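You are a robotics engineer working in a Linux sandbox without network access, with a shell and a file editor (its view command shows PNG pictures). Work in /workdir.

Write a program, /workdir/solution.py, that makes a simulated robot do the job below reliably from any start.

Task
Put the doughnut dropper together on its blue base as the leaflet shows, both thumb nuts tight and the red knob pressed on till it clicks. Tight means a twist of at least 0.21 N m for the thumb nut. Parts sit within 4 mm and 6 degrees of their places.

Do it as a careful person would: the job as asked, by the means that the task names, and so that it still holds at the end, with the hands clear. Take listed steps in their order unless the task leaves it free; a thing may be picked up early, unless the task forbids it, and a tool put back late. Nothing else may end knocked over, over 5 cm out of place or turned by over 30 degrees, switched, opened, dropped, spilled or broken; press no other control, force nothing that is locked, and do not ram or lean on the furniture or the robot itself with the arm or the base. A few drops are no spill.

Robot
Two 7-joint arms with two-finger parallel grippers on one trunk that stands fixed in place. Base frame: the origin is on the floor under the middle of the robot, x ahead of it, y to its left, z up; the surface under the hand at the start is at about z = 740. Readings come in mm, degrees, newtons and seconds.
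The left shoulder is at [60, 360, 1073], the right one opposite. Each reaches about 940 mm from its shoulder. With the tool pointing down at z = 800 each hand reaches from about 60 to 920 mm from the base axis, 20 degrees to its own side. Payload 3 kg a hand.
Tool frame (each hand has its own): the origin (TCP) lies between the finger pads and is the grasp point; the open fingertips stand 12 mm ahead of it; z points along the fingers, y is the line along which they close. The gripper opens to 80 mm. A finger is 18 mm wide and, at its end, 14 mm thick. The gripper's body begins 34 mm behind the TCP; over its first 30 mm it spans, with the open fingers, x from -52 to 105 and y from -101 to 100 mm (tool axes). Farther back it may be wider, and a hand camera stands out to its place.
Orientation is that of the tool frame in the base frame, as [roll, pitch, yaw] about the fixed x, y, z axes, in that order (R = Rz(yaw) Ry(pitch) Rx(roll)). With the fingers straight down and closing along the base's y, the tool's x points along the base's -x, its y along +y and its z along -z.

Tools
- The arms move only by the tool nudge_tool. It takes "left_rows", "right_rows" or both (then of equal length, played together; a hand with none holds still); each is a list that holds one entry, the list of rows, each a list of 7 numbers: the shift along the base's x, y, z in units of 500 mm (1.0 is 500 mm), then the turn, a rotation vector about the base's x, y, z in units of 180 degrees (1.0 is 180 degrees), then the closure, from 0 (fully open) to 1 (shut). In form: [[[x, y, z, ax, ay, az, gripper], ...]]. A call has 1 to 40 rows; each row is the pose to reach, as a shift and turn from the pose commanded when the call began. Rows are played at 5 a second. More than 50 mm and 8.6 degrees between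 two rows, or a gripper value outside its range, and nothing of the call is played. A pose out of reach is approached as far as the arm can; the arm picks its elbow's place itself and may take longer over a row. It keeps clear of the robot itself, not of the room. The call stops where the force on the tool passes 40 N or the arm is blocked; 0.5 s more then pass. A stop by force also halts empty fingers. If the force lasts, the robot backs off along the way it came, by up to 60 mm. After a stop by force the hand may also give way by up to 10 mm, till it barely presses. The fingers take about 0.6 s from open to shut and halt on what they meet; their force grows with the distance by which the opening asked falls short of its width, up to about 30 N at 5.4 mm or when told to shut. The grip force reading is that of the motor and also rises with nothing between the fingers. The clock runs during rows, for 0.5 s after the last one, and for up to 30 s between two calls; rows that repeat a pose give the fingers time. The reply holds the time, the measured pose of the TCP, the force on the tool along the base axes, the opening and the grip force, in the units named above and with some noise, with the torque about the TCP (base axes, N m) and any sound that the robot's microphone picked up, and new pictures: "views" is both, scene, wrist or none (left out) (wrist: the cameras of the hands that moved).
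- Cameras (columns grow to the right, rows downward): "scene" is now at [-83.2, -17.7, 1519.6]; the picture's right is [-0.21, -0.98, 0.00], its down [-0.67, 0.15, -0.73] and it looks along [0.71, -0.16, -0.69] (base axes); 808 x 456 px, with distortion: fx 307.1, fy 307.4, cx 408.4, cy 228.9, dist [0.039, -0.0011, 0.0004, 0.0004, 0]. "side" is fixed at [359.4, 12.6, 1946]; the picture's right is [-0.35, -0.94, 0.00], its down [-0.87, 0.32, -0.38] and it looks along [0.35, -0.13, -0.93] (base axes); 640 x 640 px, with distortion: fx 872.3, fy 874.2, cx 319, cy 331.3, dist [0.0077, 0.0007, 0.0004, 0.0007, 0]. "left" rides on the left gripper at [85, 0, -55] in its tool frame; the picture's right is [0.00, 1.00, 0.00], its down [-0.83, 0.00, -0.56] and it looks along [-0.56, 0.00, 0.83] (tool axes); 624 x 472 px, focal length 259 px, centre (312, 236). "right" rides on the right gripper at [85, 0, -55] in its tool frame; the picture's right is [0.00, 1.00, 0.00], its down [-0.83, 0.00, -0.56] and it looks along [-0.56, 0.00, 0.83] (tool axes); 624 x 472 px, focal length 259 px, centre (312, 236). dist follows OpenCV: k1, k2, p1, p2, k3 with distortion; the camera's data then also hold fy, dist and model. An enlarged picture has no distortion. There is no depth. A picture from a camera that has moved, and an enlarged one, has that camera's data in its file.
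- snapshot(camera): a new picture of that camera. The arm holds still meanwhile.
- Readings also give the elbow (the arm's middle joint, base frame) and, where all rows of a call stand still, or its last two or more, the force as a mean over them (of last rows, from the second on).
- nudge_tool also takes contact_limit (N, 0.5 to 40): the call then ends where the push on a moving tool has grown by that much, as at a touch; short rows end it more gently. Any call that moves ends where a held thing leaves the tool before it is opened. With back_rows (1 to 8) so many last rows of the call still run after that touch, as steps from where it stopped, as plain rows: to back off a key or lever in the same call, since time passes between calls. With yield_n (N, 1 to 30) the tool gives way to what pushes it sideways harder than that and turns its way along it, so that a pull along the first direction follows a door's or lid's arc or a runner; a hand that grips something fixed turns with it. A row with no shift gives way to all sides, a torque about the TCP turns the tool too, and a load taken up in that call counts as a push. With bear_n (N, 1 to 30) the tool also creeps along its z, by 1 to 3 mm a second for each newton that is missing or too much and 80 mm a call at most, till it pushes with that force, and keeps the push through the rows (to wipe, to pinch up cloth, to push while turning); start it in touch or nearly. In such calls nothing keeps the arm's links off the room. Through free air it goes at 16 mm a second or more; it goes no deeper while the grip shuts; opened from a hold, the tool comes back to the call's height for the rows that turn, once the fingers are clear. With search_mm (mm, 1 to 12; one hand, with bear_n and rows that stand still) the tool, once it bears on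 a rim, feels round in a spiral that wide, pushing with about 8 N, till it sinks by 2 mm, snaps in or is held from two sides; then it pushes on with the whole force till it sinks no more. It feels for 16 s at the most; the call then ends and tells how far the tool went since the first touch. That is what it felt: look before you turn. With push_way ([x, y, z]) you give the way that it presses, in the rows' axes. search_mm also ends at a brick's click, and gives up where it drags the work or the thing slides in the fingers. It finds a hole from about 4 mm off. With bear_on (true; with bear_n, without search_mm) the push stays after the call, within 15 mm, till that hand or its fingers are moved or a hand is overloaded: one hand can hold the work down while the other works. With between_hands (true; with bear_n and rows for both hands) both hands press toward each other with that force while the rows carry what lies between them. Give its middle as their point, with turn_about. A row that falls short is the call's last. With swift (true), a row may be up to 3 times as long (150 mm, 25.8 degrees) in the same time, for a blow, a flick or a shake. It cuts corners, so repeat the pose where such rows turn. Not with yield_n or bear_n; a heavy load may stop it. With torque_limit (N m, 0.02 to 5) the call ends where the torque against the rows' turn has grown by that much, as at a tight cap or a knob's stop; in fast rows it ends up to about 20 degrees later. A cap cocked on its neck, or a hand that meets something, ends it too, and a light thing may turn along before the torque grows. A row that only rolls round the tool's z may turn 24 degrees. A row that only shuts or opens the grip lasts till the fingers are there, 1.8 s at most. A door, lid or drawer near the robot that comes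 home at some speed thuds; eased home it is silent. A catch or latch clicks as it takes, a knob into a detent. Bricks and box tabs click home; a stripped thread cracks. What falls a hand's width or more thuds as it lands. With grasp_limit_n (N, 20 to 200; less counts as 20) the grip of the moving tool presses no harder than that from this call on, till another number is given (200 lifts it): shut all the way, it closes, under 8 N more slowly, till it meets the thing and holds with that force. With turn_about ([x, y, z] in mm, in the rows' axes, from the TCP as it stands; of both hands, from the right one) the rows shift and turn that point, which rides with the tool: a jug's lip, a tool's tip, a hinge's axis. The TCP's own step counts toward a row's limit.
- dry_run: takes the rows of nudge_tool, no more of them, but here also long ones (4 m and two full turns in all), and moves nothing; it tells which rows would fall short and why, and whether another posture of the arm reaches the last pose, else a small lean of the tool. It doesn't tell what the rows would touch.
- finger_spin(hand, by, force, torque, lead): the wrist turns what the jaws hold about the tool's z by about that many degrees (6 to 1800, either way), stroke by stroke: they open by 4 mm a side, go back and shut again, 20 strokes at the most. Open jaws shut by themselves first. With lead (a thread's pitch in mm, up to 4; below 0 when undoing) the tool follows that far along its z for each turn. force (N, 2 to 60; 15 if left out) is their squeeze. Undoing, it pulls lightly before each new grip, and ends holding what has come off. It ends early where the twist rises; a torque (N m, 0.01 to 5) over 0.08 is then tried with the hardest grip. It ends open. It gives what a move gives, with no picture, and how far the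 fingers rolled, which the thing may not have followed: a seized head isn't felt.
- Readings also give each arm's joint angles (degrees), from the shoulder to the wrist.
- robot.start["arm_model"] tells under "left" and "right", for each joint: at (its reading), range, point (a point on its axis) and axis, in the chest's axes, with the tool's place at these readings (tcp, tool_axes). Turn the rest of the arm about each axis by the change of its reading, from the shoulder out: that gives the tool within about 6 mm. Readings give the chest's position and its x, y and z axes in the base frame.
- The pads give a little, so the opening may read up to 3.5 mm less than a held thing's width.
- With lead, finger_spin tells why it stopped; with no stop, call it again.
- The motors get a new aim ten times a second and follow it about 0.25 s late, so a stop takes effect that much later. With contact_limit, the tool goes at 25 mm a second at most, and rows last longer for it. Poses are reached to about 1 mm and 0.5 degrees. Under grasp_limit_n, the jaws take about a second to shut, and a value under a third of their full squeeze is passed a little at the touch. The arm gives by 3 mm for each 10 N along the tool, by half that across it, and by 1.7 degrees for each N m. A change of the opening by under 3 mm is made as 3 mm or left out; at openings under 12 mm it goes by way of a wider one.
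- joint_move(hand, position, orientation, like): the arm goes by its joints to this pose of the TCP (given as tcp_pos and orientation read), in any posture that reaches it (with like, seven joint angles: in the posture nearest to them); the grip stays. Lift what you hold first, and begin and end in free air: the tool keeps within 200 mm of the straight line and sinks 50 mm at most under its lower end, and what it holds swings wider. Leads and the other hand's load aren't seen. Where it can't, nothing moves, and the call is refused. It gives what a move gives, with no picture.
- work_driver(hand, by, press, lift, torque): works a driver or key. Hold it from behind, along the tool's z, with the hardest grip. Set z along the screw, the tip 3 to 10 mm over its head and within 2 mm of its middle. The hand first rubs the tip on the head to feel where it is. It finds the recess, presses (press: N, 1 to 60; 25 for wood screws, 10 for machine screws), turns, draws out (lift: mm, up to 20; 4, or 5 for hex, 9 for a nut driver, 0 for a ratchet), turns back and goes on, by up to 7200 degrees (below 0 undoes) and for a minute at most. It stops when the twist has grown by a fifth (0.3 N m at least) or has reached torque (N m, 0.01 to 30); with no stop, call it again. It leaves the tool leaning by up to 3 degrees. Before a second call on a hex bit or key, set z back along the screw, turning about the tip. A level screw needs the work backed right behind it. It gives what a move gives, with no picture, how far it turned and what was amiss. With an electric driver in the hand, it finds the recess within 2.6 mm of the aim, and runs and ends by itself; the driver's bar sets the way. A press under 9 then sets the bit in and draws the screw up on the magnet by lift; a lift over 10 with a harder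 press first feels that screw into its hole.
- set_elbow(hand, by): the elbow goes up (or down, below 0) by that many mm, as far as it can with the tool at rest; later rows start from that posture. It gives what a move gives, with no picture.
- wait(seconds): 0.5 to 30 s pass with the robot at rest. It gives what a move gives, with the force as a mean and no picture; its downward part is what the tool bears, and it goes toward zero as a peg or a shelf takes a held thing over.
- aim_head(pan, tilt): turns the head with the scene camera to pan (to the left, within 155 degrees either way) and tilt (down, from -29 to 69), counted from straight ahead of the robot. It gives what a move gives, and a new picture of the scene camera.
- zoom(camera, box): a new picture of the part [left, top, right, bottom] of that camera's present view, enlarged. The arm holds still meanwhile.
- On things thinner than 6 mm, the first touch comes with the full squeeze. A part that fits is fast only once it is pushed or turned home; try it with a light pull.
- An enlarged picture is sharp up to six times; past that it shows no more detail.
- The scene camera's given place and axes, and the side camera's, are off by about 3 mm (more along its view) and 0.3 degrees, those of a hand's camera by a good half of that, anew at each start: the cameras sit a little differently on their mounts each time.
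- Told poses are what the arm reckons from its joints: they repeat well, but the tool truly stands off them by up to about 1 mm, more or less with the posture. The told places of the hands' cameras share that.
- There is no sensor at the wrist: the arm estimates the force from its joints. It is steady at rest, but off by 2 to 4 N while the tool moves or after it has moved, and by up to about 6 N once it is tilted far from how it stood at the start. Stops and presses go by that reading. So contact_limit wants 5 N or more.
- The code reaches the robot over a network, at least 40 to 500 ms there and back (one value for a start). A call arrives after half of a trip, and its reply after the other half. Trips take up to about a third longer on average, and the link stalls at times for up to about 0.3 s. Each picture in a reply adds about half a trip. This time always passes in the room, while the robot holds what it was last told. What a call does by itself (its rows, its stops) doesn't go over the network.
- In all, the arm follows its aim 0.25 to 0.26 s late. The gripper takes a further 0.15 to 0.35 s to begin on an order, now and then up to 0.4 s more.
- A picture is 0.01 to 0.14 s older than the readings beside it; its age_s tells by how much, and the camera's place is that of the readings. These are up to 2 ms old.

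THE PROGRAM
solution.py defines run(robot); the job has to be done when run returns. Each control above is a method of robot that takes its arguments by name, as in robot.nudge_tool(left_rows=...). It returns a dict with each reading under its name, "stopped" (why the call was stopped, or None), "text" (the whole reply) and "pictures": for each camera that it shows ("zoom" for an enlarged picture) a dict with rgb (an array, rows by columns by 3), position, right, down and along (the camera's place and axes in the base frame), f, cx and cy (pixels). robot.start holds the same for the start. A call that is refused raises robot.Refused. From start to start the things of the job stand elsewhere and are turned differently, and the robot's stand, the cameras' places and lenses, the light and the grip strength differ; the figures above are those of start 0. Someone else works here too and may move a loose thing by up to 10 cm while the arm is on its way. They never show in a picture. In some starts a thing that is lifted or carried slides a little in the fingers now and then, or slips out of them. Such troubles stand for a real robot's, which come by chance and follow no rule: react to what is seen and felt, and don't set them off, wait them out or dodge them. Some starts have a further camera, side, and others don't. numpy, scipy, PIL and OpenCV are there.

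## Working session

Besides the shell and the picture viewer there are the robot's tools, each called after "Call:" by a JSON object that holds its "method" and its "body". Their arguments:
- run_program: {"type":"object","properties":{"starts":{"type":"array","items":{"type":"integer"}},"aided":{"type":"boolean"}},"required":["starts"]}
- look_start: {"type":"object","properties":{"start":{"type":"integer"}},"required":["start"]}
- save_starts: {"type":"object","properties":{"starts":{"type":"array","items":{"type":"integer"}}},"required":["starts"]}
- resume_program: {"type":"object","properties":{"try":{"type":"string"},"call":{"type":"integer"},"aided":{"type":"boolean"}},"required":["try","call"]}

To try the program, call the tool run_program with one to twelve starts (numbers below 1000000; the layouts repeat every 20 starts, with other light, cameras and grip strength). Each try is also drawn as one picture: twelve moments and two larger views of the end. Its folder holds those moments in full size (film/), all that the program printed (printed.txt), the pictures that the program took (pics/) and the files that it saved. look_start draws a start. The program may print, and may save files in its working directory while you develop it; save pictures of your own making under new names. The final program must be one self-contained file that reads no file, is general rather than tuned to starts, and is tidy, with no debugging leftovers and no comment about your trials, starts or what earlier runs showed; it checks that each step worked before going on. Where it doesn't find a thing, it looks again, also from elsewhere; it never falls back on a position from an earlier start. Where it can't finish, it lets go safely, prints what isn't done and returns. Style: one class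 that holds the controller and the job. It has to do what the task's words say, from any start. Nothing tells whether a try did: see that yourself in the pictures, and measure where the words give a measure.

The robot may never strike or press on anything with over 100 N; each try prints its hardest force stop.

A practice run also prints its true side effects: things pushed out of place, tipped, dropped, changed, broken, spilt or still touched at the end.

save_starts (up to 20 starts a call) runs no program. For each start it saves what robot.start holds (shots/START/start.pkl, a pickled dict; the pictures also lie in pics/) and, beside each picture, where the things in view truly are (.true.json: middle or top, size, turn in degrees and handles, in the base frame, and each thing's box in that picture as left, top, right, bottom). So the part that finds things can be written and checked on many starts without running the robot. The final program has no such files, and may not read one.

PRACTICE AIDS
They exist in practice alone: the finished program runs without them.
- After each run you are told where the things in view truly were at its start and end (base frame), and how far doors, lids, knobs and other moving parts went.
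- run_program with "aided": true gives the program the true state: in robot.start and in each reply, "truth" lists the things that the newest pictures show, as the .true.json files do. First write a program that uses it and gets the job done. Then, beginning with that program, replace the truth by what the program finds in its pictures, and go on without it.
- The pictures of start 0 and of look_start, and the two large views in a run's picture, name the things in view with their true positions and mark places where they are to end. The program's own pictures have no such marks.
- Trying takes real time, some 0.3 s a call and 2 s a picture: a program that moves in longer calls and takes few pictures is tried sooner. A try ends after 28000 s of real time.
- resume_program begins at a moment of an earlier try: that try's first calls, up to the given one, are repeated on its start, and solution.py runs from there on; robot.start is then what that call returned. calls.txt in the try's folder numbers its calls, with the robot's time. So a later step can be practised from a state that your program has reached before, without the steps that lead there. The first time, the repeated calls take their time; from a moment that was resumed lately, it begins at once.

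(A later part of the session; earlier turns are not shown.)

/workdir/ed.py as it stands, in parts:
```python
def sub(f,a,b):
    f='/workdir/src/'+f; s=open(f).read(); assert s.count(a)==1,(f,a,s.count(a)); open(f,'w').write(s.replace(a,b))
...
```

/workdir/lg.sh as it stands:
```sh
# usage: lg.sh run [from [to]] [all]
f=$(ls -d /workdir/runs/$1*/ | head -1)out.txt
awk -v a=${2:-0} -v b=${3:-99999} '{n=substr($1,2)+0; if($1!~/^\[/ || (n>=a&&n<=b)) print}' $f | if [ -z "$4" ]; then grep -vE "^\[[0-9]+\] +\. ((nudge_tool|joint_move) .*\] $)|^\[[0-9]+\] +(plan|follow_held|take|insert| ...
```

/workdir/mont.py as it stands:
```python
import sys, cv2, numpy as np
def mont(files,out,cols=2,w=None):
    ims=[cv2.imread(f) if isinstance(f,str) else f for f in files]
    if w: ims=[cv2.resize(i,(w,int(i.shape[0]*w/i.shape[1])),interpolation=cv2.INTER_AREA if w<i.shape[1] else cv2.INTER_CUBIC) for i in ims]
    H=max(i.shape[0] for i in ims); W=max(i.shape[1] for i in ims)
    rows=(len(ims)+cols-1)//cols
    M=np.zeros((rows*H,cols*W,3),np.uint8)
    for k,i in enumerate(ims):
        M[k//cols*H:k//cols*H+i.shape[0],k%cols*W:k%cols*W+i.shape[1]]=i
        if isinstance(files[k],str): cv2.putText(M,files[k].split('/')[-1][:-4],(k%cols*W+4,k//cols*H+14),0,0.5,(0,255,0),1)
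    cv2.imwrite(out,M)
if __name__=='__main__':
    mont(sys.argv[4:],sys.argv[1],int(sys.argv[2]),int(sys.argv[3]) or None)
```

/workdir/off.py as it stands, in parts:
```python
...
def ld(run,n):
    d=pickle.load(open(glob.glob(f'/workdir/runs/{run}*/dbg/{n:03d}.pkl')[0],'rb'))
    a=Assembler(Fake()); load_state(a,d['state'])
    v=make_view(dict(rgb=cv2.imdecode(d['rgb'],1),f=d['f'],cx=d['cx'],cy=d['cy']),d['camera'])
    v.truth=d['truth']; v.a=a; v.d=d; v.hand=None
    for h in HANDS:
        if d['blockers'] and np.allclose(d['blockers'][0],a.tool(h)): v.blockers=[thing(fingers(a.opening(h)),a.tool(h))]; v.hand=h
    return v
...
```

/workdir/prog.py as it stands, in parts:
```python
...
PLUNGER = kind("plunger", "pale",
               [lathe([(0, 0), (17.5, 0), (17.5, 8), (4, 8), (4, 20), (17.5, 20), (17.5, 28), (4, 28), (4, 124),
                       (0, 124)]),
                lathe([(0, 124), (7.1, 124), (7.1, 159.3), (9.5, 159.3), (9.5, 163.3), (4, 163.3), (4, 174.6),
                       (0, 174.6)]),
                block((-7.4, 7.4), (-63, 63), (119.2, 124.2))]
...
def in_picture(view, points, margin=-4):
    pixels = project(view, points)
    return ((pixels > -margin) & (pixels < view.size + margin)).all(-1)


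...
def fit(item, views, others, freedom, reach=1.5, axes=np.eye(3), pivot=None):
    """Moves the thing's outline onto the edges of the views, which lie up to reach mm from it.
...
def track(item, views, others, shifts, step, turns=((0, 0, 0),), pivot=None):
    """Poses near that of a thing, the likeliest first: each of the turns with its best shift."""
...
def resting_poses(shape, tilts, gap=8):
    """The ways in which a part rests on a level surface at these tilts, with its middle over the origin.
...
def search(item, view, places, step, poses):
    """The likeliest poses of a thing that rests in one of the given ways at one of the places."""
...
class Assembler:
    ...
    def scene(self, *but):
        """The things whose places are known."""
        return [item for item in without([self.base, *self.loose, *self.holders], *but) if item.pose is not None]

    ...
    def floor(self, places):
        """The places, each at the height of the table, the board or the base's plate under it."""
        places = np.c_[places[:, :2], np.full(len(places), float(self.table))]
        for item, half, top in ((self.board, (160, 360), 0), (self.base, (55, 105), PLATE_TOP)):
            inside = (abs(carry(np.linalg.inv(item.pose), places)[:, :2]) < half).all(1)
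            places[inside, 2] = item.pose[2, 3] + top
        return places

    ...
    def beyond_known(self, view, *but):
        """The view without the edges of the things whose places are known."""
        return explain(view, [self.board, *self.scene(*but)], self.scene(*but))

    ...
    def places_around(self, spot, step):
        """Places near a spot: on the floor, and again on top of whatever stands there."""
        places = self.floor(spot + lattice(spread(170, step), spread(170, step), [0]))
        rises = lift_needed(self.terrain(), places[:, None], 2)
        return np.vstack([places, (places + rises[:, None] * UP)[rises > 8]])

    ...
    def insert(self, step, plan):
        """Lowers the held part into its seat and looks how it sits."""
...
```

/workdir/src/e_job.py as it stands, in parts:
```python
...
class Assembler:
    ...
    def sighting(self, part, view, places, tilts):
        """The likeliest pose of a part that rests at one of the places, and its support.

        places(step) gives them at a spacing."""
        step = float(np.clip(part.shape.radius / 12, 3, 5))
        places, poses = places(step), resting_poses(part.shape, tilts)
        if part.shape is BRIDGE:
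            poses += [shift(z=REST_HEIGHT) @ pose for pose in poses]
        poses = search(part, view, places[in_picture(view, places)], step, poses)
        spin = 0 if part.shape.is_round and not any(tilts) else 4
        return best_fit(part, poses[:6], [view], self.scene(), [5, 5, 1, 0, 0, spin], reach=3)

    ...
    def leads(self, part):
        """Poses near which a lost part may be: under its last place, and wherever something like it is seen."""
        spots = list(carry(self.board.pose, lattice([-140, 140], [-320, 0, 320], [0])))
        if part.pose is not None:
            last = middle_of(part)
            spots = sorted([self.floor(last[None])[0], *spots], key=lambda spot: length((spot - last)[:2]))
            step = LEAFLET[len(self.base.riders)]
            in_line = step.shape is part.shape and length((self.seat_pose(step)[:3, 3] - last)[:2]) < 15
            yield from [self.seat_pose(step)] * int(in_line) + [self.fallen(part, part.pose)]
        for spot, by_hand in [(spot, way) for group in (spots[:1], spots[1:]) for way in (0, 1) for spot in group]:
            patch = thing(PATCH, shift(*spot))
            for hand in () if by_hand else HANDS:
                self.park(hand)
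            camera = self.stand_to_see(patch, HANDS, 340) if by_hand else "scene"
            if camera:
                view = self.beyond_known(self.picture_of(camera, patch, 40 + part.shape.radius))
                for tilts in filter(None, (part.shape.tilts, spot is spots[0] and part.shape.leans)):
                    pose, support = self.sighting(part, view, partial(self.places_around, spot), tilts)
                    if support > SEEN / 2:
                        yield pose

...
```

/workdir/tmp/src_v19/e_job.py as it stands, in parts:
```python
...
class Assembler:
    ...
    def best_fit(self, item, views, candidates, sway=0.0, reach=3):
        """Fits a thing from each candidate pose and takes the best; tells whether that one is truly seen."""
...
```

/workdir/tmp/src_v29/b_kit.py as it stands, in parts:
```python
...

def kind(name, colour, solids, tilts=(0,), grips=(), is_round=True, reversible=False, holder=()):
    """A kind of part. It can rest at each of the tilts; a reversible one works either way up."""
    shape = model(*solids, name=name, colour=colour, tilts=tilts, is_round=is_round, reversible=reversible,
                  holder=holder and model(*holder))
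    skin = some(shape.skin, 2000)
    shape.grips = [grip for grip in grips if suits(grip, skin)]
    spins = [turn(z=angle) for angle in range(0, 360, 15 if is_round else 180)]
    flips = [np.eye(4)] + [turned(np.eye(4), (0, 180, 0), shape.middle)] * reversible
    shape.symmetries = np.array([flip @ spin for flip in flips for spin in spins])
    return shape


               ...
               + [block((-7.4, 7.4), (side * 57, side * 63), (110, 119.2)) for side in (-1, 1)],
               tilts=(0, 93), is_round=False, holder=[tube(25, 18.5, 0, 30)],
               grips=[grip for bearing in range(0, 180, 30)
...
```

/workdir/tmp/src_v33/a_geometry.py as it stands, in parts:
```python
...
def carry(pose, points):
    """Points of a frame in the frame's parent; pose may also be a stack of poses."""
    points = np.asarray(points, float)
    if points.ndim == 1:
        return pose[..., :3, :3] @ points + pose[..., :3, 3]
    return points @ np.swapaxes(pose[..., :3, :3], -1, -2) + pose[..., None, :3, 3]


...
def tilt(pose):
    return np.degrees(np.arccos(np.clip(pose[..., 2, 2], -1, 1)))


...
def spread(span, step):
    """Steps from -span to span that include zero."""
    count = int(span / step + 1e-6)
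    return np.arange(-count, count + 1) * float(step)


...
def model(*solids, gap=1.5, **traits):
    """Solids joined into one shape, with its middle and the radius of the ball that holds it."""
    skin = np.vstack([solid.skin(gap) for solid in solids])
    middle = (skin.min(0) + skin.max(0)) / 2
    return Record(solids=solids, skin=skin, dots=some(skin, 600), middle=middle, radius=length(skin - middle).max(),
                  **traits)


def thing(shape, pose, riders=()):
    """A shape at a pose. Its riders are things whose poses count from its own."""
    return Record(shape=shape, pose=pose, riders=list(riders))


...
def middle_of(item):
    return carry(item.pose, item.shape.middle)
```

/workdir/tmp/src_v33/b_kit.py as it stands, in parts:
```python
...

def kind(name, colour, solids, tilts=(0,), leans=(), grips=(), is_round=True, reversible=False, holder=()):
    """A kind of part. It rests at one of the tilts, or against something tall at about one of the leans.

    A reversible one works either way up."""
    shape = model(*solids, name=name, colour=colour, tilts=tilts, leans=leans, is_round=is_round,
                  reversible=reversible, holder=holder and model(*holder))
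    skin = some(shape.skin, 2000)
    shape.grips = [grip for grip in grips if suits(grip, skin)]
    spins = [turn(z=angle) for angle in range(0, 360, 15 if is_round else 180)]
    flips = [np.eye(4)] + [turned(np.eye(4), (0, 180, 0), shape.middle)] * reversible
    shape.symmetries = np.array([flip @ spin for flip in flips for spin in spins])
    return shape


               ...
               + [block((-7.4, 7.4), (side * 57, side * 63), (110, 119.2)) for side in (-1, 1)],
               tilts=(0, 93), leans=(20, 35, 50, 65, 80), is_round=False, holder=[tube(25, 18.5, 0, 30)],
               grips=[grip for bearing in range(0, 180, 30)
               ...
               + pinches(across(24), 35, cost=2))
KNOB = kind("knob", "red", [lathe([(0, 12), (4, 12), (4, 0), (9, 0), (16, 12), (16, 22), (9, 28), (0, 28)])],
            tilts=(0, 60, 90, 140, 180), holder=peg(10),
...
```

View /workdir/tmp/a.png

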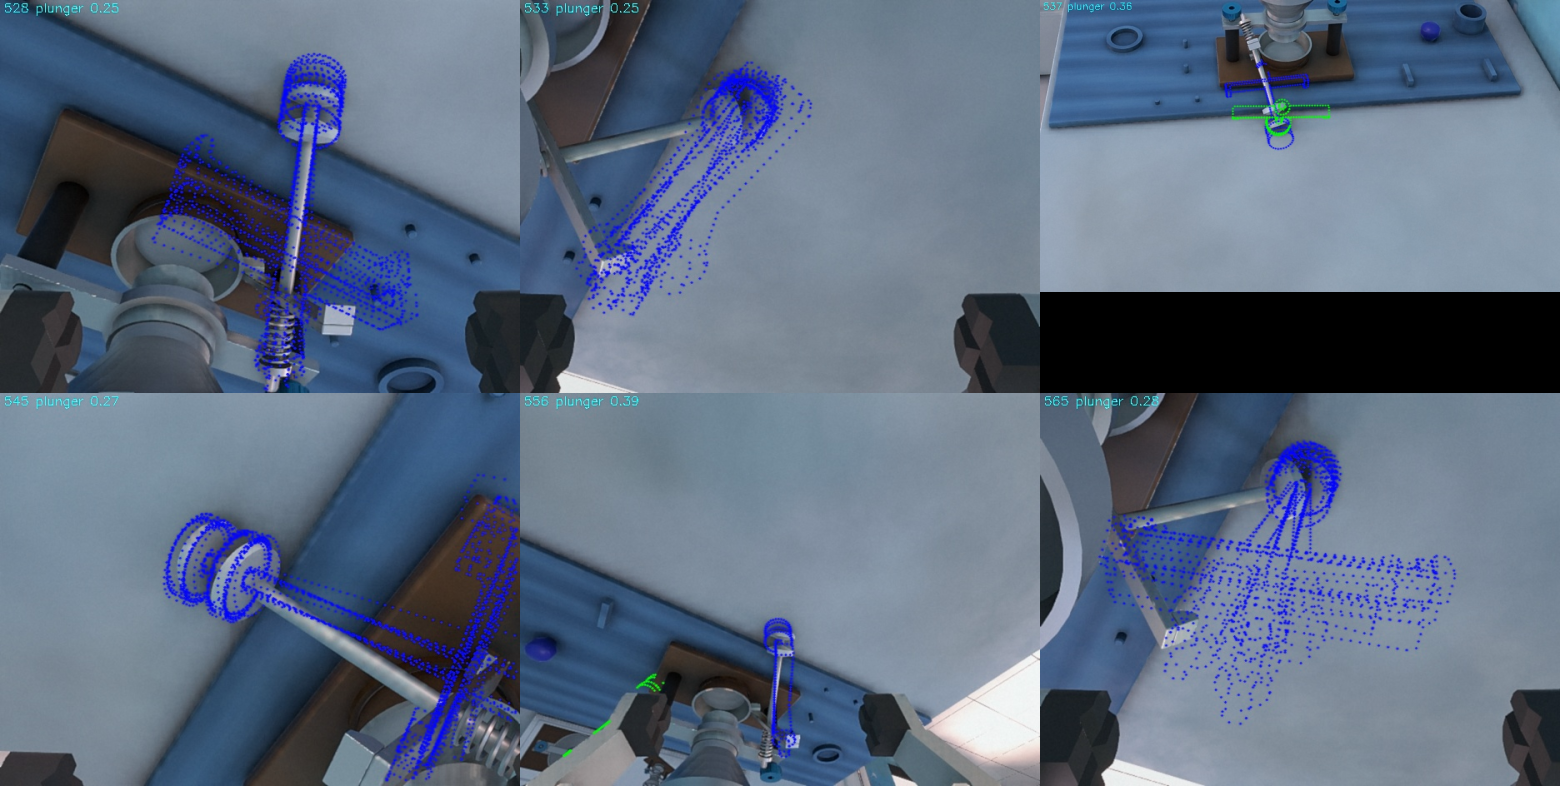

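```bash
cd /workdir; cat src/a_geometry.py | sed -n 1,207p | grep -n "def model" -A22; cat > tmp/t6.py <<'E'
import sys; sys.path.insert(0,'/workdir')
from off import *
ROD=model(*PLUNGER.solids[:2],colour='pale',is_round=True,reversible=False)
print(ROD.radius,PLUNGER.radius,ROD.middle,PLUNGER.middle)
for run,n in (('038_start126',537),('038_start126',556),('029_start116',348),('029_start116',359)):
    v=ld(run,n); a=v.a; part=a.lost[0]; T=v.truth['dropper plunger'][0]; print(run,n,T['centre'],T['tilt'])
    spot=a.floor(middle_of(part)[None])[0]; w=a.beyond_known(v)
    t=time.time(); step=5; places=a.places_around(spot,step)
    found=search(thing(ROD,None),w,places[in_picture(w,places)],step,resting_poses(ROD,PLUNGER.leans))
    print('search',round(time.time()-t),len(found))
    for q in found[:8]:
        p,s=fit(thing(ROD,q),[w],a.scene(),[5,5,3,4,4,4],reach=3)
        r=track(thing(PLUNGER,p),[w],a.scene(),np.zeros((1,3)),3,spread(90,6)[:,None]*p[:3,2])[0]
        p2,s2=fit(thing(PLUNGER,r),[w],a.scene(),[5,5,1,0,0,4],reach=3)
        print(np.round(carry(q,PLUNGER.middle)-T['centre']),round(float(tilt(q))),round(s,2),np.round(carry(p2,PLUNGER.middle)-T['centre']),round(s2,2))
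E
python tmp/t6.py
```

```text
183:def model(*solids, gap=1.5, **traits):
184-    """Solids joined into one shape, with its middle and the radius of the ball that holds it."""
185-    skin = np.vstack([solid.skin(gap) for solid in solids])
186-    middle = (skin.min(0) + skin.max(0)) / 2
187-    return Record(solids=solids, skin=skin, dots=some(skin, 600), middle=middle, radius=length(skin - middle).max(),
188-                  **traits)
189-
190-
191-def thing(shape, pose, riders=()):
192-    """A shape at a pose. Its riders are things whose poses count from its own."""
193-    return Record(shape=shape, pose=pose, riders=list(riders))
194-
195-
196-def moved(item, pose):
197-    return thing(item.shape, pose, item.riders)
198-
199-
200-def pieces(items):
201-    """The things and their riders, each at its pose in the room."""
202-    return [piece for item in items
203-            for piece in [item] + [thing(rider.shape, item.pose @ rider.pose) for rider in item.riders]]
204-
205-
89.03832520520241 89.03832520520241 [ 0.   0.  87.3] [ 0.   0.  87.3]
038_start126 537 [684.0, -78.0, 806.0] 51
search 9 2062
[-12.   5.  15.] 50 0.45 [-11.   2.  16.] 0.48
[-27.   5.  27.] 35 0.52 [-28.   3.  28.] 0.44
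[-12.   5.  15.] 50 0.33 [-13.   4.  16.] 0.35
[-12.   5.  15.] 50 0.32 [-13.   5.  16.] 0.29
[-27.   5.  27.] 35 0.52 [-28.   3.  28.] 0.46
[  3.  -5. -22.] 80 0.47 [  3.  -4. -22.] 0.48
[-102.   -5.   15.] 35 0.47 [-104.   -6.   15.] 0.34
[-32.  -0.  22.] 20 0.52 [-33.  -0.  21.] 0.46
038_start126 556 [684.0, -78.0, 806.0] 51
search 36 12461
[-7. -5. 15.] 50 0.46 [-9. -6. 15.] 0.34
[-7. -5. 15.] 50 0.47 [-9. -6. 16.] 0.39
[-102.  -50.   15.] 35 0.51 [-102.  -50.   16.] 0.35
[-27. -20.  27.] 35 0.36 [-24. -19.  26.] 0.44
[-27. -15.  22.] 20 0.49 [-26. -15.  21.] 0.39
[-27. -15.  22.] 20 0.48 [-27. -15.  21.] 0.41
[-12. -10.  15.] 50 0.34 [-13. -10.  16.] 0.33
[-102.  -50.   15.] 35 0.52 [-102.  -51.   16.] 0.27
029_start116 348 [676.0, -172.0, 807.0] 51
search 8 2073
[-11.   2.  15.] 50 0.49 [-12.   2.  13.] 0.49
[-11.   2.  15.] 50 0.41 [-13.   2.  14.] 0.39
[  4.  -3. -22.] 80 0.49 [  2.  -4. -23.] 0.44
[-1. -3. -2.] 65 0.46 [-2. -2. -2.] 0.4
[-106.   12.    3.] 50 0.47 [-107.   12.    2.] 0.35
[  4.  -3. -22.] 80 0.48 [  2.  -3. -23.] 0.51
[-46.   7.  21.] 20 0.4 [-47.   6.  21.] 0.39
[59. -8. 30.] 50 0.27 [58. -9. 30.] 0.25
029_start116 359 [676.0, -172.0, 807.0] 51
search 33 12600
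[-96. -23.  15.] 35 0.34 [-96. -23.  14.] 0.24
[-91. -18.  15.] 35 0.46 [-90. -16.  15.] 0.33
[74. -8. 90.] 65 0.54 [75. -7. 90.] 0.44
[84. -8. 90.] 65 0.62 [85. -5. 91.] 0.52
[-46. -13.  21.] 20 0.34 [-45. -11.  21.] 0.33
[-1.  2. -2.] 65 0.41 [-0.  0. -2.] 0.32
[-46. -13.  21.] 20 0.35 [-47. -13.  22.] 0.34
[-31.  -8.  15.] 35 0.35 [-33.  -8.  15.] 0.3
```

```bash
cd /workdir; cat > tmp/e1.py <<'E'
import sys; sys.path.insert(0,'/workdir')
from ed import *
K='src/b_kit.py'; J='src/e_job.py'
sub(K,'''def kind(name, colour, solids, tilts=(0,), leans=(), grips=(), is_round=True, reversible=False, holder=()):
    """A kind of part. It rests at one of the tilts, or against something tall at about one of the leans.

    A reversible one works either way up."""
    shape = model(*solids, name=name, colour=colour, tilts=tilts, leans=leans, is_round=is_round,
                  reversible=reversible, holder=holder and model(*holder))''','''def kind(name, colour, solids, tilts=(0,), grips=(), is_round=True, reversible=False, holder=()):
    """A kind of part. It rests at one of the tilts. A reversible one works either way up."""
    shape = model(*solids, name=name, colour=colour, tilts=tilts, is_round=is_round, reversible=reversible,
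                  holder=holder and model(*holder))''')
sub(K,"tilts=(0, 93), leans=(20, 35, 50, 65, 80), is_round=False,","tilts=(0, 93), is_round=False,")
sub(K,'''KNOB = kind("knob"''','''LEANING_ROD = kind("plunger without its crossbar", "pale", PLUNGER.solids[:2], tilts=(20, 35, 50, 65, 80))
KNOB = kind("knob"''')
sub(J,'''        return best_fit(part, poses[:6], [view], self.scene(), [5, 5, 1, 0, 0, spin], reach=3)''',
'''        poses = poses[:1 if part.shape is LEANING_ROD else 6]
        return best_fit(part, poses, [view], self.scene(), [5, 5, 1, 0, 0, spin], reach=3)''')
sub(J,'''                for tilts in filter(None, (part.shape.tilts, spot is spots[0] and part.shape.leans)):
                    pose, support = self.sighting(part, view, partial(self.places_around, spot), tilts)
''','''                for shape in [part.shape] + [LEANING_ROD] * (part.shape is PLUNGER and spot is spots[0]):
                    places = partial(self.places_around, spot)
                    pose, support = self.sighting(thing(shape, part.pose), view, places, shape.tilts)
''')
E
python tmp/e1.py; bash build.sh; ls runs/038_start126/dbg/*.st | tail -12; cat devrun.py
```

```text
runs/038_start126/dbg/state436.st
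runs/038_start126/dbg/state449.st
runs/038_start126/dbg/state457.st
runs/038_start126/dbg/state480.st
runs/038_start126/dbg/state504.st
runs/038_start126/dbg/state524.st
runs/038_start126/dbg/state663.st
runs/038_start126/dbg/state667.st
runs/038_start126/dbg/state815.st
runs/038_start126/dbg/state819.st
runs/038_start126/dbg/state963.st
runs/038_start126/dbg/state967.st
"""dev wrapper: logs calls, fits, truth; saves states for resuming; can inject drops"""
import sys,time,pickle,traceback,os,json,re
import numpy as np, cv2
import prog
from prog import *
np.set_printoptions(precision=1,suppress=True,linewidth=200)
TN={'base':'dropper base','drip pan':'drip pan','spacer tube':'spacer tube','bridge plate':'bridge plate','thumb nut':'thumb nut','forming sleeve':'forming sleeve','batter hopper':'batter hopper','plunger':'dropper plunger','knob':'plunger knob'}
SH={s.name:s for s in (BOARD,BASE,PAN,SPACER,BRIDGE,NUT,SLEEVE,HOPPER,PLUNGER,KNOB)}
def drawn(view,things,others=(),col=(0,255,0),text=None,im=None):
    if im is None: im=np.ascontiguousarray(view.rgb[...,::-1].astype(np.uint8))
    for t in things:
        P,_=outline(t,view,[o for o in list(others)+list(view.blockers) if o is not t])
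        for u in project(view,P): cv2.circle(im,tuple(np.round((u-.5)*16).astype(int)),13,col,-1,cv2.LINE_AA,4)
    if text: cv2.putText(im,text,(4,14),0,.5,(0,255,255))
    return im
def dump_thing(t): return (getattr(t.shape,'name',None) or next(('H'+k for k,s in SH.items() if s.holder is t.shape),None),t.pose,[dump_thing(r) for r in t.riders],{k:v for k,v in vars(t).items() if k not in('shape','pose','riders')})
def load_thing(d):
    t=thing(SH[d[0]] if d[0] in SH else SH[d[0][1:]].holder,d[1],[load_thing(r) for r in d[2]]); vars(t).update(d[3]); return t
LISTS=('loose','holders','lost')
def dump_state(a):
    d={}
    for k,v in vars(a).items():
        if k in('robot','held','routes') or callable(v): continue
        if k in('board','base'): d[k]=dump_thing(v)
        elif k in LISTS: d[k]=[dump_thing(t) for t in v]
        elif k=='readings': d[k]={x:y for x,y in v.items() if x not in('pictures','truth')}
        else: d[k]=v
    return d
def load_state(a,d):
    a.lost=[]
    for k,v in d.items():
        setattr(a,k,load_thing(v) if k in('board','base') else [load_thing(t) for t in v] if k in LISTS else v)
    a.lost+=[p for p in a.loose if p.pose is None]; a.loose=[p for p in a.loose if p.pose is not None]
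    a.held=None
def run(robot,resume=None,action=None,drops=(),skip=None,upto=None,omit=()):
    """drops: dicts step (index), at (mm of carrying), optional tilt (deg), up"""
    f=open('out.txt','w',buffering=1); os.makedirs('dbg',exist_ok=True)
    S=Record(n=0,truth={},prev={},depth=0,t0=time.time(),a=None,views=0,quiet=False,stack=[],drops=[dict(d) for d in drops],task=0,path=0)
    def log(*x): print(f'[{S.n}]'+' '*S.depth,*x,file=f)
    class Proxy:
        start=robot.start; Refused=robot.Refused
        def __getattr__(s,name):
            def g(inject=True,**k):
                h='left' if 'left_rows' in k or k.get('hand')=='left' else 'right'
                a=S.a
                if not a.held: S.path=0
                if inject and name=='nudge_tool' and a.holding(h) and ('bring' in S.stack or 'take' in S.stack or 'insert' in S.stack) and 'mount' in S.stack:
                    rows=k[h+'_rows'][0]; cum=S.path+np.cumsum(length(np.diff(np.r_[[[0,0,0]],np.array(rows)[:,:3]*500],axis=0))); S.path=cum[-1]
                    d=next((d for d in S.drops if d['step']==len(a.base.riders)),None)
                    if d and cum[-1]>d['at']:
                        S.drops.remove(d); n=int(np.argmax(cum>d['at'])); op=1-min(80,a.opening(h)+16)/80
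                        log('INJECT drop',d)
                        if d.get('tilt'):
                            a.readings.update(g(False,**{h+'_rows':[rows[:n+1]]}))
                            t=a.tool(h); v=t[:3,1]*d['tilt']; m=int(abs(d['tilt'])/8)+1; up=d.get('up',40)
                            rr=[[0,0,up/500*i/m,*(v*i/m/180),rows[0][6]] for i in range(1,m+1)]
                            g(False,**{h+'_rows':[rr+[rr[-1]]+[rr[-1][:6]+[op]]*4]})
                        else:
                            rows=rows[:n+3]; rows=rows+[rows[-1]]*5
                            g(False,**{h+'_rows':[(rows[:n]+[r[:6]+[op] for r in rows[n:n+5]])[:40]]})
                        return g(False,**{h+'_rows':[[[0,0,0.02,0,0,0,op],[0,0,0.04,0,0,0,op]]+[[0,0,0.05,0,0,0,1]]*4]})
                S.n+=1; r=getattr(robot,name)(**k)
                extra=[x for x in r['text'].split('\n') if not x.startswith(('left_','right_','clock','chest','head pan','right joints allow','left joints allow'))]
                if name not in('zoom','snapshot') and h+'_tcp_pos' in r:
                    ex=' | '.join(extra).replace('the force on the tool changed by as much as was asked','TOUCH').replace("; the commanded pose now lies on the row's line, as far along as the tool got",'')
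                    log('   .',name[:11],h[0],len(k[h+'_rows'][0]) if h+'_rows' in k else '',{x:y for x,y in k.items() if 'rows' not in x and x not in('hand','position','orientation','like')} or '','t',r['clock'],np.array(r[h+'_tcp_pos']),'o',r[h+'_opening'],'F',r[h+'_force'],'q',np.round(r[h+'_joint angles']).astype(int),'elb',np.round(r[h+'_elbow']).astype(int),ex)
                if r.get('truth'):
                    T={}
                    for t in r['truth']: T.setdefault(t['name'],[]).append(t)
                    S.truth=T
                    for n,ts in T.items():
                        for t in ts:
                            old=S.prev.get(n,[])
                            if old and len(old)>=len(ts) and min(np.linalg.norm(np.subtract(t['centre'],o['centre'])) for o in old)>3 and not(S.a.held and TN[S.a.held.part.shape.name]==n): log('   TRUTH moved',n,t['centre'],'yaw',t['yaw'],'tilt',t['tilt'])
                        if len(ts)>=len(S.prev.get(n,[])): S.prev[n]=ts
                return r
            return g
    ofit=prog.fit; oview=prog.make_view; obest=prog.best_fit
    def mview(p,c,b=()):
        v=oview(p,c,b); v.n=S.n; v.ims=[]
        pickle.dump(dict(rgb=cv2.imencode('.png',p['rgb'])[1],f=p['f'],cx=p['cx'],cy=p['cy'],camera=c,truth=S.truth,state={k:x for k,x in dump_state(S.a).items() if k not in('cameras','arms')},held=S.a.held and (S.a.held.hand,S.a.held.part.shape.name,S.a.held.pose),blockers=[x.pose for x in b],stack=list(S.stack)),open(f'dbg/{S.n:03d}.pkl','wb'))
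        cv2.imwrite(f'dbg/{S.n:03d}.jpg',p['rgb'][...,::-1])
        return v
    def report(item,views,others,pose,sup):
        name=getattr(item.shape,'name','pads'); m=carry(pose,item.shape.middle) if pose is not None else np.zeros(3)
        ts=S.truth.get(TN.get(name),[]); e=''
        if ts:
            t=min(ts,key=lambda t:np.linalg.norm(m-t['centre'])); e=f"err {m-t['centre']} ttilt {t['tilt']}"
        if pose is None: return log('   fit',name,'none')
        log('   fit',name,[v.n for v in views],'sup',round(sup,2),m,'tilt',round(float(tilt(pose)),1),'d',m-middle_of(item) if item.pose is not None else '',e)
        for v in views:
            im=drawn(v,[moved(item,pose)],others,(0,255,0) if sup>SEEN else (0,0,255),None if v.ims else f'{v.n} {name} {round(sup,2)}',v.ims[0] if v.ims else None); v.ims[:]=[im]; cv2.imwrite(f'dbg/{v.n:03d}.jpg',im)
    def lfit(item,views,others,*a,**k):
        pose,sup=ofit(item,views,others,*a,**k)
        if sys._getframe(1).f_code.co_name in('line_up','measure'): report(item,views,others,pose,sup)
        return pose,sup
    def lbest(item,poses,views,others,*a,**k):
        pose,sup=obest(item,poses,views,others,*a,**k)
        if sys._getframe(1).f_code.co_name!='measure': report(item,views,others,pose,sup)
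        return pose,sup
    prog.fit=lfit; prog.make_view=mview; prog.best_fit=lbest
    if resume:
        d=pickle.load(open(resume,'rb')); Proxy.start=dict(pickle.load(open('/workdir/shots/0/start.pkl','rb'))); S.n=d.pop('n'); skip=d.pop('task',skip) if skip is None else skip; d.pop('task',0)
    class Dev(Assembler):
        def tasks(self): return [(n,(lambda:None) if any(o in n for o in omit) else t) for n,t in list(Assembler.tasks(self))[skip:upto]]
    def wrap(name):
        o=getattr(Assembler,name)
        def g(a,*x,**k):
            if name=='persist': S.task+=1
            if name in('persist','survey','mount') and not a.held: pickle.dump(dict(dump_state(a),n=S.n,task=(skip or 0)+S.task-1),open(f'dbg/state{S.n:03d}.st','wb'))
            if name not in('persist',): log(name,*[getattr(getattr(y,'shape',None),'name','') if not isinstance(y,str) else y for y in x[:1]],f'(real {time.time()-S.t0:.0f}s)')
            S.depth+=1; S.stack.append(name)
            before=a.held and a.held.pose
            try: r=o(a,*x,**k)
            except RuntimeError as e:
                if not hasattr(e,'seen'): e.seen=1; log('TROUBLE',e)
                raise
            finally: S.depth-=1; S.stack.pop()
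            if name=='plan':
                t0,t1=r.start@r.grip.pose,r.end@r.grip.pose; ang=lambda t:(round(float(np.degrees(np.arctan2(t[1,1],t[0,1])))-90),round(float(tilt(t@DOWN)*np.sign(t[2,0]+1e-3))))
                log('  ->',r.hand,'final' if r.final else f'STAGE tilt {tilt(r.end):.0f}','cost',round(r.cost,2),'w',getattr(r.grip,'width',''),'lift',round(r.lift),'yaw/lean',ang(t0),ang(t1),t0[:3,3],t1[:3,3])
            if name=='follow_held' and (r>3 or length((a.held.pose-before)[:3,3])>2.5): log('  -> held change',(a.held.pose-before)[:3,3],turn_between(before,a.held.pose))
            if name=='calibrate': log('  ->',np.round((a.mounts[x[0]]-CAMERA_MOUNT)[:3,3],2).tolist())
            if name=='inspect': log('  -> inspect',r)
            if name=='approach': log('  -> rider',x[0].pose[:3,3])
            return r
        setattr(Dev,name,g)
    for n in 'persist calibrate survey measure_base mount plan take bring insert set_down tighten follow_held press prepare free_hands inspect straighten approach make_way shove'.split():
        if hasattr(Assembler,n): wrap(n)
    a=S.a=Dev(Proxy())
    if resume: load_state(a,d)
    try:
        if action: action(a,log)
        else: a.run()
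        log('END real',round(time.time()-S.t0))
    except Exception: log('CRASH',traceback.format_exc()); print('CRASH')
    finally: prog.fit=ofit; prog.make_view=oview; prog.best_fit=obest
def start_number(): return int(re.search(r'start(\d+)',os.getcwd())[1])Traceback (most recent call last):
  File "/workdir/tmp/e1.py", line 4, in <module>
    sub(K,'''def kind(name, colour, solids, tilts=(0,), leans=(), grips=(), is_round=True, reversible=False, holder=()):
    ~~~^^^^^^^^^^^^^^^^^^^^^^^^^^^^^^^^^^^^^^^^^^^^^^^^^^^^^^^^^^^^^^^^^^^^^^^^^^^^^^^^^^^^^^^^^^^^^^^^^^^^^^^^^^^^^^^^^
        """A kind of part. It rests at one of the tilts, or against something tall at about one of the leans.
        ^^^^^^^^^^^^^^^^^^^^^^^^^^^^^^^^^^^^^^^^^^^^^^^^^^^^^^^^^^^^^^^^^^^^^^^^^^^^^^^^^^^^^^^^^^^^^^^^^^^^^
    ...<5 lines>...
        shape = model(*solids, name=name, colour=colour, tilts=tilts, is_round=is_round, reversible=reversible,
        ^^^^^^^^^^^^^^^^^^^^^^^^^^^^^^^^^^^^^^^^^^^^^^^^^^^^^^^^^^^^^^^^^^^^^^^^^^^^^^^^^^^^^^^^^^^^^^^^^^^^^^^
                      holder=holder and model(*holder))''')
                      ^^^^^^^^^^^^^^^^^^^^^^^^^^^^^^^^^^^^^
  File "/workdir/ed.py", line 2, in sub
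    f='/workdir/src/'+f; s=open(f).read(); assert s.count(a)==1,(f,a,s.count(a)); open(f,'w').write(s.replace(a,b))
                           ~~~~^^^
FileNotFoundError: [Errno 2] No such file or directory: '/workdir/src/src/b_kit.py'
```

```bash
cd /workdir; sed -i "s#K='src/b_kit.py'; J='src/e_job.py'#K='b_kit.py'; J='e_job.py'#" tmp/e1.py; python tmp/e1.py; bash build.sh; grep -n "leans" prog.py; bash lg.sh 038_start123 0 9999 | grep -n -B12 -A6 "no hand can get" | cut -c1-170 | head -70
```

```text
758:STAGE_COST = 3        # how awkward it is to put a part down on the way; a tool that leans by 30 degrees counts 1
1715:        raise RuntimeError("it still leans")
137-[185] -> right final cost 0.09 w 28 lift 0 yaw/lean (90, 0) (31, 0) [697.9 5.6 767.9] [774.2 -213.7 867.9]
138-[191] fit thumb nut [191] sup 0.99 [695.7 4.8 760.8] tilt 0.0 d [-2.2 -0.8 -0.1] err [0.7 -1.2 0.8] ttilt 0
139-[191] -> right final cost 0.09 w 28 lift 0 yaw/lean (90, 0) (31, 0) [695.7 4.8 767.8] [774.2 -213.7 867.9]
140-[201] fit thumb nut [201] sup 0.99 [695.6 5.2 805.6] tilt 0.4 d [0.1 0.4 -0.6] err [0.6 -0.8 0.6] ttilt 0
141-[201] -> right final cost 0.01 w lift 0 yaw/lean (90, 0) (31, 0) [695.4 3.9 813.6] [773.3 -214.2 868.3]
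142-[204] fit thumb nut [204] sup 0.98 [774.2 -213.3 906.5] tilt 0.8 d [0.4 0.2 -0.3] err [1.2 -1.3 -0.5] ttilt 0
143-[205] fit base [205] sup 0.87 [773. -134.1 809.9] tilt 0.0 d [0.2 -0.4 -0.1] err [1. -1.1 2.9] ttilt 0
144-[206] fit base [206] sup 0.87 [773.1 -133.9 809.9] tilt 0.0 d [0. 0.2 -0. ] err [1.1 -0.9 2.9] ttilt 0
145-[207] fit thumb nut [207] sup 0.98 [774.2 -213.3 906.5] tilt 0.9 d [0. 0. -0.] err [1.2 -1.3 -0.5] ttilt 0
146-[213] fit thumb nut [213] sup 1.0 [774.3 -214.1 860.3] tilt 0.2 d [-0. -0.2 -0.6] err [1.3 -1.1 0.3] ttilt 0
147-[213] mount thumb nut (real 1036s)
148-[213] make_way thumb nut (real 1037s)
149:[213] TROUBLE no hand can get at it
150-[213] free_hands (real 1040s)
151-[217] survey (real 1053s)
152-[218] fit base [218] sup 0.96 [775.6 -134.3 810.2] tilt 0.0 d [2.5 -0.5 0.3] err [3.6 -1.3 3.2] ttilt 0
153-[218] fit plunger [218] sup 0.86 [841.3 -460.2 840.5] tilt 0.0 d [1.6 -0.6 0.1] err [3.3 -3.2 1.5] ttilt 0
154-[218] fit batter hopper [218] sup 0.9 [846.6 123.3 796.6] tilt 0.0 d [-0.1 -0.1 0.1] err [3.6 0.3 1.6] ttilt 0
155-[218] fit forming sleeve [218] sup 0.89 [813.6 -304.6 774.6] tilt 0.0 d [-0. -0. -0.] err [3.6 -2.6 0.6] ttilt 0
156-[218] fit knob [218] sup 0.8 [813.9 -385. 766.9] tilt 0.0 d [0.1 -0.1 -0. ] err [1.9 -3. 0.9] ttilt 0
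157-[218] fit thumb nut [218] sup 0.47 [677. 47.9 749.9] tilt 109.0 d [1.2 -2.2 -0. ] err [-17. -18.1 -10.1] ttilt 0
158-[218] mount thumb nut (real 1057s)
159-[218] make_way thumb nut (real 1057s)
160:[218] TROUBLE no hand can get at it
161-[218] free_hands (real 1060s)
162-[218] survey (real 1060s)
163-[219] fit base [219] sup 0.96 [775.4 -134.2 810.2] tilt 0.0 d [2.4 -0.4 0.3] err [3.4 -1.2 3.2] ttilt 0
164-[219] fit plunger [219] sup 0.86 [841.3 -460.1 840.5] tilt 0.0 d [1.7 -0.5 0.1] err [3.3 -3.1 1.5] ttilt 0
165-[219] fit batter hopper [219] sup 0.9 [846.4 123.3 796.6] tilt 0.0 d [-0.2 0. 0.1] err [3.4 0.3 1.6] ttilt 0
166-[219] fit forming sleeve [219] sup 0.88 [813.5 -304.5 774.6] tilt 0.0 d [-0.1 0. -0. ] err [3.5 -2.5 0.6] ttilt 0
```

```bash
cd /workdir; bash lg.sh 038_start123 0 9999 | grep -n "thumb nut" | grep -v "sup 0.9\|sup 1" | head -40| cut -c1-170;  bash lg.sh 038_start123 219 250 | cut -c1-170 | tail -32; python -c "
from mont import mont
import cv2
mont([cv2.imread('runs/038_start123/dbg/%03d.jpg'%n) for n in (9,218)],'tmp/a.png',2,800)
"; ls runs/038_start123/dbg/*.jpg | head -20
```

```text
49:[50] fit thumb nut [50] sup 0.33 [693.3 63.2 760.8] tilt 0.0 d [-3.7 -2.6 -0.1] err [-0.7 -2.8 0.8] ttilt 0
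80:[67] inspect thumb nut (real 345s)
81:[76] fit thumb nut [72, 76] sup 0.59 [676.3 50.3 748.5] tilt 109.0 d [-0.7 0.5 1.6] err [-17.7 -15.7 -11.5] ttilt 0
82:[76] fit thumb nut [72, 76] sup 0.34 [676.7 43.5 750. ] tilt 64.8 d [-0.3 -0.3 3.1] err [-17.3 -22.5 -10. ] ttilt 0
83:[76] fit thumb nut [72, 76] sup 0.33 [678.6 42.3 746.7] tilt 97.7 d [-0.4 -1.5 1.8] err [-15.4 -23.7 -13.3] ttilt 0
84:[76] fit thumb nut [72, 76] sup 0.44 [678.8 51.5 741.2] tilt 109.2 d [-0.2 -0.3 2.3] err [-15.2 -14.5 -18.8] ttilt 0
85:[76] fit thumb nut [72, 76] sup 0.38 [679.8 45. 738.8] tilt 71.8 d [0.8 -0.8 -4.1] err [-14.2 -21. -21.2] ttilt 0
86:[76] fit thumb nut [72, 76] sup 0.5 [676.6 43.5 748. ] tilt 109.1 d [-0.4 -0.4 3.1] err [-17.4 -22.5 -12. ] ttilt 0
87:[76] fit thumb nut [72, 76] sup 0.25 [675.5 54.3 745.4] tilt 61.5 d [0.5 0.4 0.5] err [-18.5 -11.7 -14.6] ttilt 0
88:[76] fit thumb nut [72, 76] sup 0.33 [675.1 43.5 746.4] tilt 78.1 d [0.2 -0.3 -0.5] err [-18.9 -22.5 -13.6] ttilt 0
89:[76] fit thumb nut [72, 76] sup 0.17 [677. 75.1 743.2] tilt 60.4 d [2. 1.3 -1.7] err [-17. 9.1 -16.8] ttilt 0
90:[76] fit thumb nut [72, 76] sup 0.61 [675.8 50.1 749.9] tilt 109.0 d [-0.5 -0.2 1.4] err [-18.2 -15.9 -10.1] ttilt 0
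91:[76] fit thumb nut [72] sup 0.23 [675.9 50.1 749.9] tilt 109.0 d [0. 0.1 0. ] err [-18.1 -15.9 -10.1] ttilt 0
136:[185] mount thumb nut (real 933s)
147:[213] mount thumb nut (real 1036s)
148:[213] make_way thumb nut (real 1037s)
157:[218] fit thumb nut [218] sup 0.47 [677. 47.9 749.9] tilt 109.0 d [1.2 -2.2 -0. ] err [-17. -18.1 -10.1] ttilt 0
158:[218] mount thumb nut (real 1057s)
159:[218] make_way thumb nut (real 1057s)
168:[219] fit thumb nut [219] sup 0.43 [676.5 48.1 749.9] tilt 109.0 d [0.7 -2. 0. ] err [-17.5 -17.9 -10.1] ttilt 0
169:[219] inspect thumb nut (real 1067s)
176:[227] fit thumb nut [223, 227] sup 0.59 [694.5 64.7 765.4] tilt 179.9 d [0.7 0.7 -0.5] err [0.5 -1.3 5.4] ttilt 0
177:[227] fit thumb nut [223, 227] sup 0.6 [694.5 64.7 765.4] tilt 179.7 d [0.7 0.7 -0.5] err [0.5 -1.3 5.4] ttilt 0
178:[227] fit thumb nut [223, 227] sup 0.53 [693.1 63. 765.8] tilt 147.3 d [1.3 0.9 -0.2] err [-0.9 -3. 5.8] ttilt 0
180:[227] fit thumb nut [223] sup 0.89 [694.6 64.8 760.5] tilt 0.3 d [0.1 0.1 -0.1] err [0.6 -1.2 0.5] ttilt 0
183:[227] mount thumb nut (real 1123s)
199:[245] inspect thumb nut (real 1219s)
200:[253] fit thumb nut [248, 253] sup 0.25 [736.8 -76.4 839.4] tilt 131.2 d [0.2 -0.3 0. ] err [19.8 -23.4 64.4] ttilt 0
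201:[253] fit thumb nut [248, 253] sup 0.19 [736.2 -74.7 839.6] tilt 125.6 d [-0.4 -0.5 0.2] err [19.2 -21.7 64.6] ttilt 0
202:[253] fit thumb nut [248, 253] sup 0.21 [747.1 -74.1 850.5] tilt 34.3 d [0.4 0.1 1.1] err [30.1 -21.1 75.5] ttilt 0
203:[253] fit thumb nut [248, 253] sup 0.25 [735.6 -76.7 835.4] tilt 113.7 d [-1.1 -0.5 0. ] err [18.6 -23.7 60.4] ttilt 0
204:[253] fit thumb nut [248, 253] sup 0.27 [736.5 -76.2 837.5] tilt 135.6 d [-0.2 0. 0.1] err [19.5 -23.2 62.5] ttilt 0
205:[253] fit thumb nut [248, 253] sup 0.25 [737.9 -75.9 836.9] tilt 152.5 d [-0.7 0.3 -0.5] err [20.9 -22.9 61.9] ttilt 0
206:[253] fit thumb nut [248, 253] sup 0.22 [732.8 -71.6 836.3] tilt 34.8 d [0.2 0.6 0.9] err [15.8 -18.6 61.3] ttilt 0
207:[253] fit thumb nut [248, 253] sup 0.23 [734.3 -71.8 841.8] tilt 58.2 d [-0.3 0.3 0.4] err [17.3 -18.8 66.8] ttilt 0
208:[253] fit thumb nut [248, 253] sup 0.25 [740.1 -76.5 857.4] tilt 67.8 d [-0.5 -0.4 0. ] err [23.1 -23.5 82.4] ttilt 0
209:[253] fit thumb nut [248, 253] sup 0.25 [736.3 -76.2 837.5] tilt 133.5 d [-0.2 -0. 0.1] err [19.3 -23.2 62.5] ttilt 0
210:[253] fit thumb nut [248] sup 0.19 [736.3 -76.1 837.6] tilt 133.5 d [0. 0.1 0. ] err [19.3 -23.1 62.6] ttilt 0
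211:[253] fit thumb nut [253] sup 0.32 [736.2 -76.2 837.6] tilt 133.5 d [-0.1 -0.1 0. ] err [19.2 -23.2 62.6] ttilt 0
214:[257] inspect thumb nut (real 1315s)
[219] fit thumb nut [219] sup 0.43 [676.5 48.1 749.9] tilt 109.0 d [0.7 -2. 0. ] err [-17.5 -17.9 -10.1] ttilt 0
[219] inspect thumb nut (real 1067s)
[227] fit thumb nut [223, 227] sup 0.91 [694.5 64.7 760.6] tilt 0.2 d [0.7 0.7 -1.3] err [0.5 -1.3 0.6] ttilt 0
[227] fit thumb nut [223, 227] sup 0.91 [694.5 64.7 760.6] tilt 0.1 d [0.7 0.7 -1.3] err [0.5 -1.3 0.6] ttilt 0
[227] fit thumb nut [223, 227] sup 0.91 [694.5 64.7 760.6] tilt 0.3 d [0.7 -1.3 -1.3] err [0.5 -1.3 0.6] ttilt 0
[227] fit thumb nut [223, 227] sup 0.9 [694.5 64.8 760.6] tilt 0.4 d [0.6 -1.3 -1.3] err [0.5 -1.2 0.6] ttilt 0
[227] fit thumb nut [223, 227] sup 0.91 [694.5 64.8 760.6] tilt 1.0 d [-1.3 -1.3 0.7] err [0.5 -1.2 0.6] ttilt 0
[227] fit thumb nut [223, 227] sup 0.92 [694.5 64.7 760.6] tilt 0.4 d [-1.3 0.7 0.7] err [0.5 -1.3 0.6] ttilt 0
[227] fit thumb nut [223, 227] sup 0.59 [694.5 64.7 765.4] tilt 179.9 d [0.7 0.7 -0.5] err [0.5 -1.3 5.4] ttilt 0
[227] fit thumb nut [223, 227] sup 0.6 [694.5 64.7 765.4] tilt 179.7 d [0.7 0.7 -0.5] err [0.5 -1.3 5.4] ttilt 0
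[227] fit thumb nut [223, 227] sup 0.53 [693.1 63. 765.8] tilt 147.3 d [1.3 0.9 -0.2] err [-0.9 -3. 5.8] ttilt 0
[227] fit thumb nut [223, 227] sup 0.91 [694.5 64.7 760.6] tilt 0.3 d [-0. 0. 0.] err [0.5 -1.3 0.6] ttilt 0
[227] fit thumb nut [223] sup 0.89 [694.6 64.8 760.5] tilt 0.3 d [0.1 0.1 -0.1] err [0.6 -1.2 0.5] ttilt 0
[227] fit thumb nut [227] sup 0.92 [694.5 64.7 760.5] tilt 0.3 d [0. -0. -0.1] err [0.5 -1.3 0.5] ttilt 0
[227] -> inspect True
[227] mount thumb nut (real 1123s)
[227] -> right final cost 0.14 w 28 lift 0 yaw/lean (53, 0) (46, 0) [694.5 64.7 767.6] [771.8 -53.9 867.9]
[230] fit thumb nut [230] sup 1.0 [694.6 64.8 760.4] tilt 0.3 d [0.1 0. -0.2] err [0.6 -1.2 0.4] ttilt 0
[230] -> right final cost 0.14 w 28 lift 0 yaw/lean (53, 0) (46, 0) [694.6 64.8 767.4] [771.8 -53.9 867.9]
[238] fit thumb nut [238] sup 0.96 [694.9 65.2 804.8] tilt 0.4 d [0.4 0.4 -0.3] err [0.9 -0.8 -0.2] ttilt 0
[238] -> right final cost 0.1 w lift 0 yaw/lean (53, 0) (46, 0) [693.8 64. 812.6] [771.1 -54.6 868.4]
[239] INJECT drop {'step': 5, 'at': 248}
[240] . nudge_tool r 7 t 604.1 [751.5 -54.7 914.6] o 43.0 F [-0.3, -0.8, -2.0] q [24 48 -1 70 0 62 -22] heard: thud
[241] TROUBLE it slipped out of the fingers
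[241] free_hands (real 1206s)
[244] survey (real 1217s)
[245] fit base [245] sup 0.95 [775.5 -134.2 810.2] tilt 0.0 d [2.4 -0.3 0.3] err [3.5 -1.2 3.2] ttilt 0
[245] fit plunger [245] sup 0.88 [841.4 -460.2 840.5] tilt 0.0 d [1.8 -0.6 0.1] err [3.4 -3.2 1.5] ttilt 0
[245] fit batter hopper [245] sup 0.91 [846.4 123.3 796.6] tilt 0.0 d [-0.2 -0. 0.1] err [3.4 0.3 1.6] ttilt 0
[245] fit forming sleeve [245] sup 0.88 [813.5 -304.6 774.6] tilt 0.0 d [-0.1 0. -0. ] err [3.5 -2.6 0.6] ttilt 0
[245] fit knob [245] sup 0.8 [813.8 -384.9 766.9] tilt 0.0 d [0. 0. -0.] err [1.8 -2.9 0.9] ttilt 0
[245] inspect thumb nut (real 1219s)
runs/038_start123/dbg/002.jpg
runs/038_start123/dbg/003.jpg
runs/038_start123/dbg/004.jpg
runs/038_start123/dbg/005.jpg
runs/038_start123/dbg/007.jpg
runs/038_start123/dbg/008.jpg
runs/038_start123/dbg/009.jpg
runs/038_start123/dbg/010.jpg
runs/038_start123/dbg/015.jpg
runs/038_start123/dbg/016.jpg
runs/038_start123/dbg/019.jpg
runs/038_start123/dbg/024.jpg
runs/038_start123/dbg/031.jpg
runs/038_start123/dbg/043.jpg
runs/038_start123/dbg/050.jpg
runs/038_start123/dbg/053.jpg
runs/038_start123/dbg/057.jpg
runs/038_start123/dbg/060.jpg
runs/038_start123/dbg/063.jpg
runs/038_start123/dbg/067.jpg
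```

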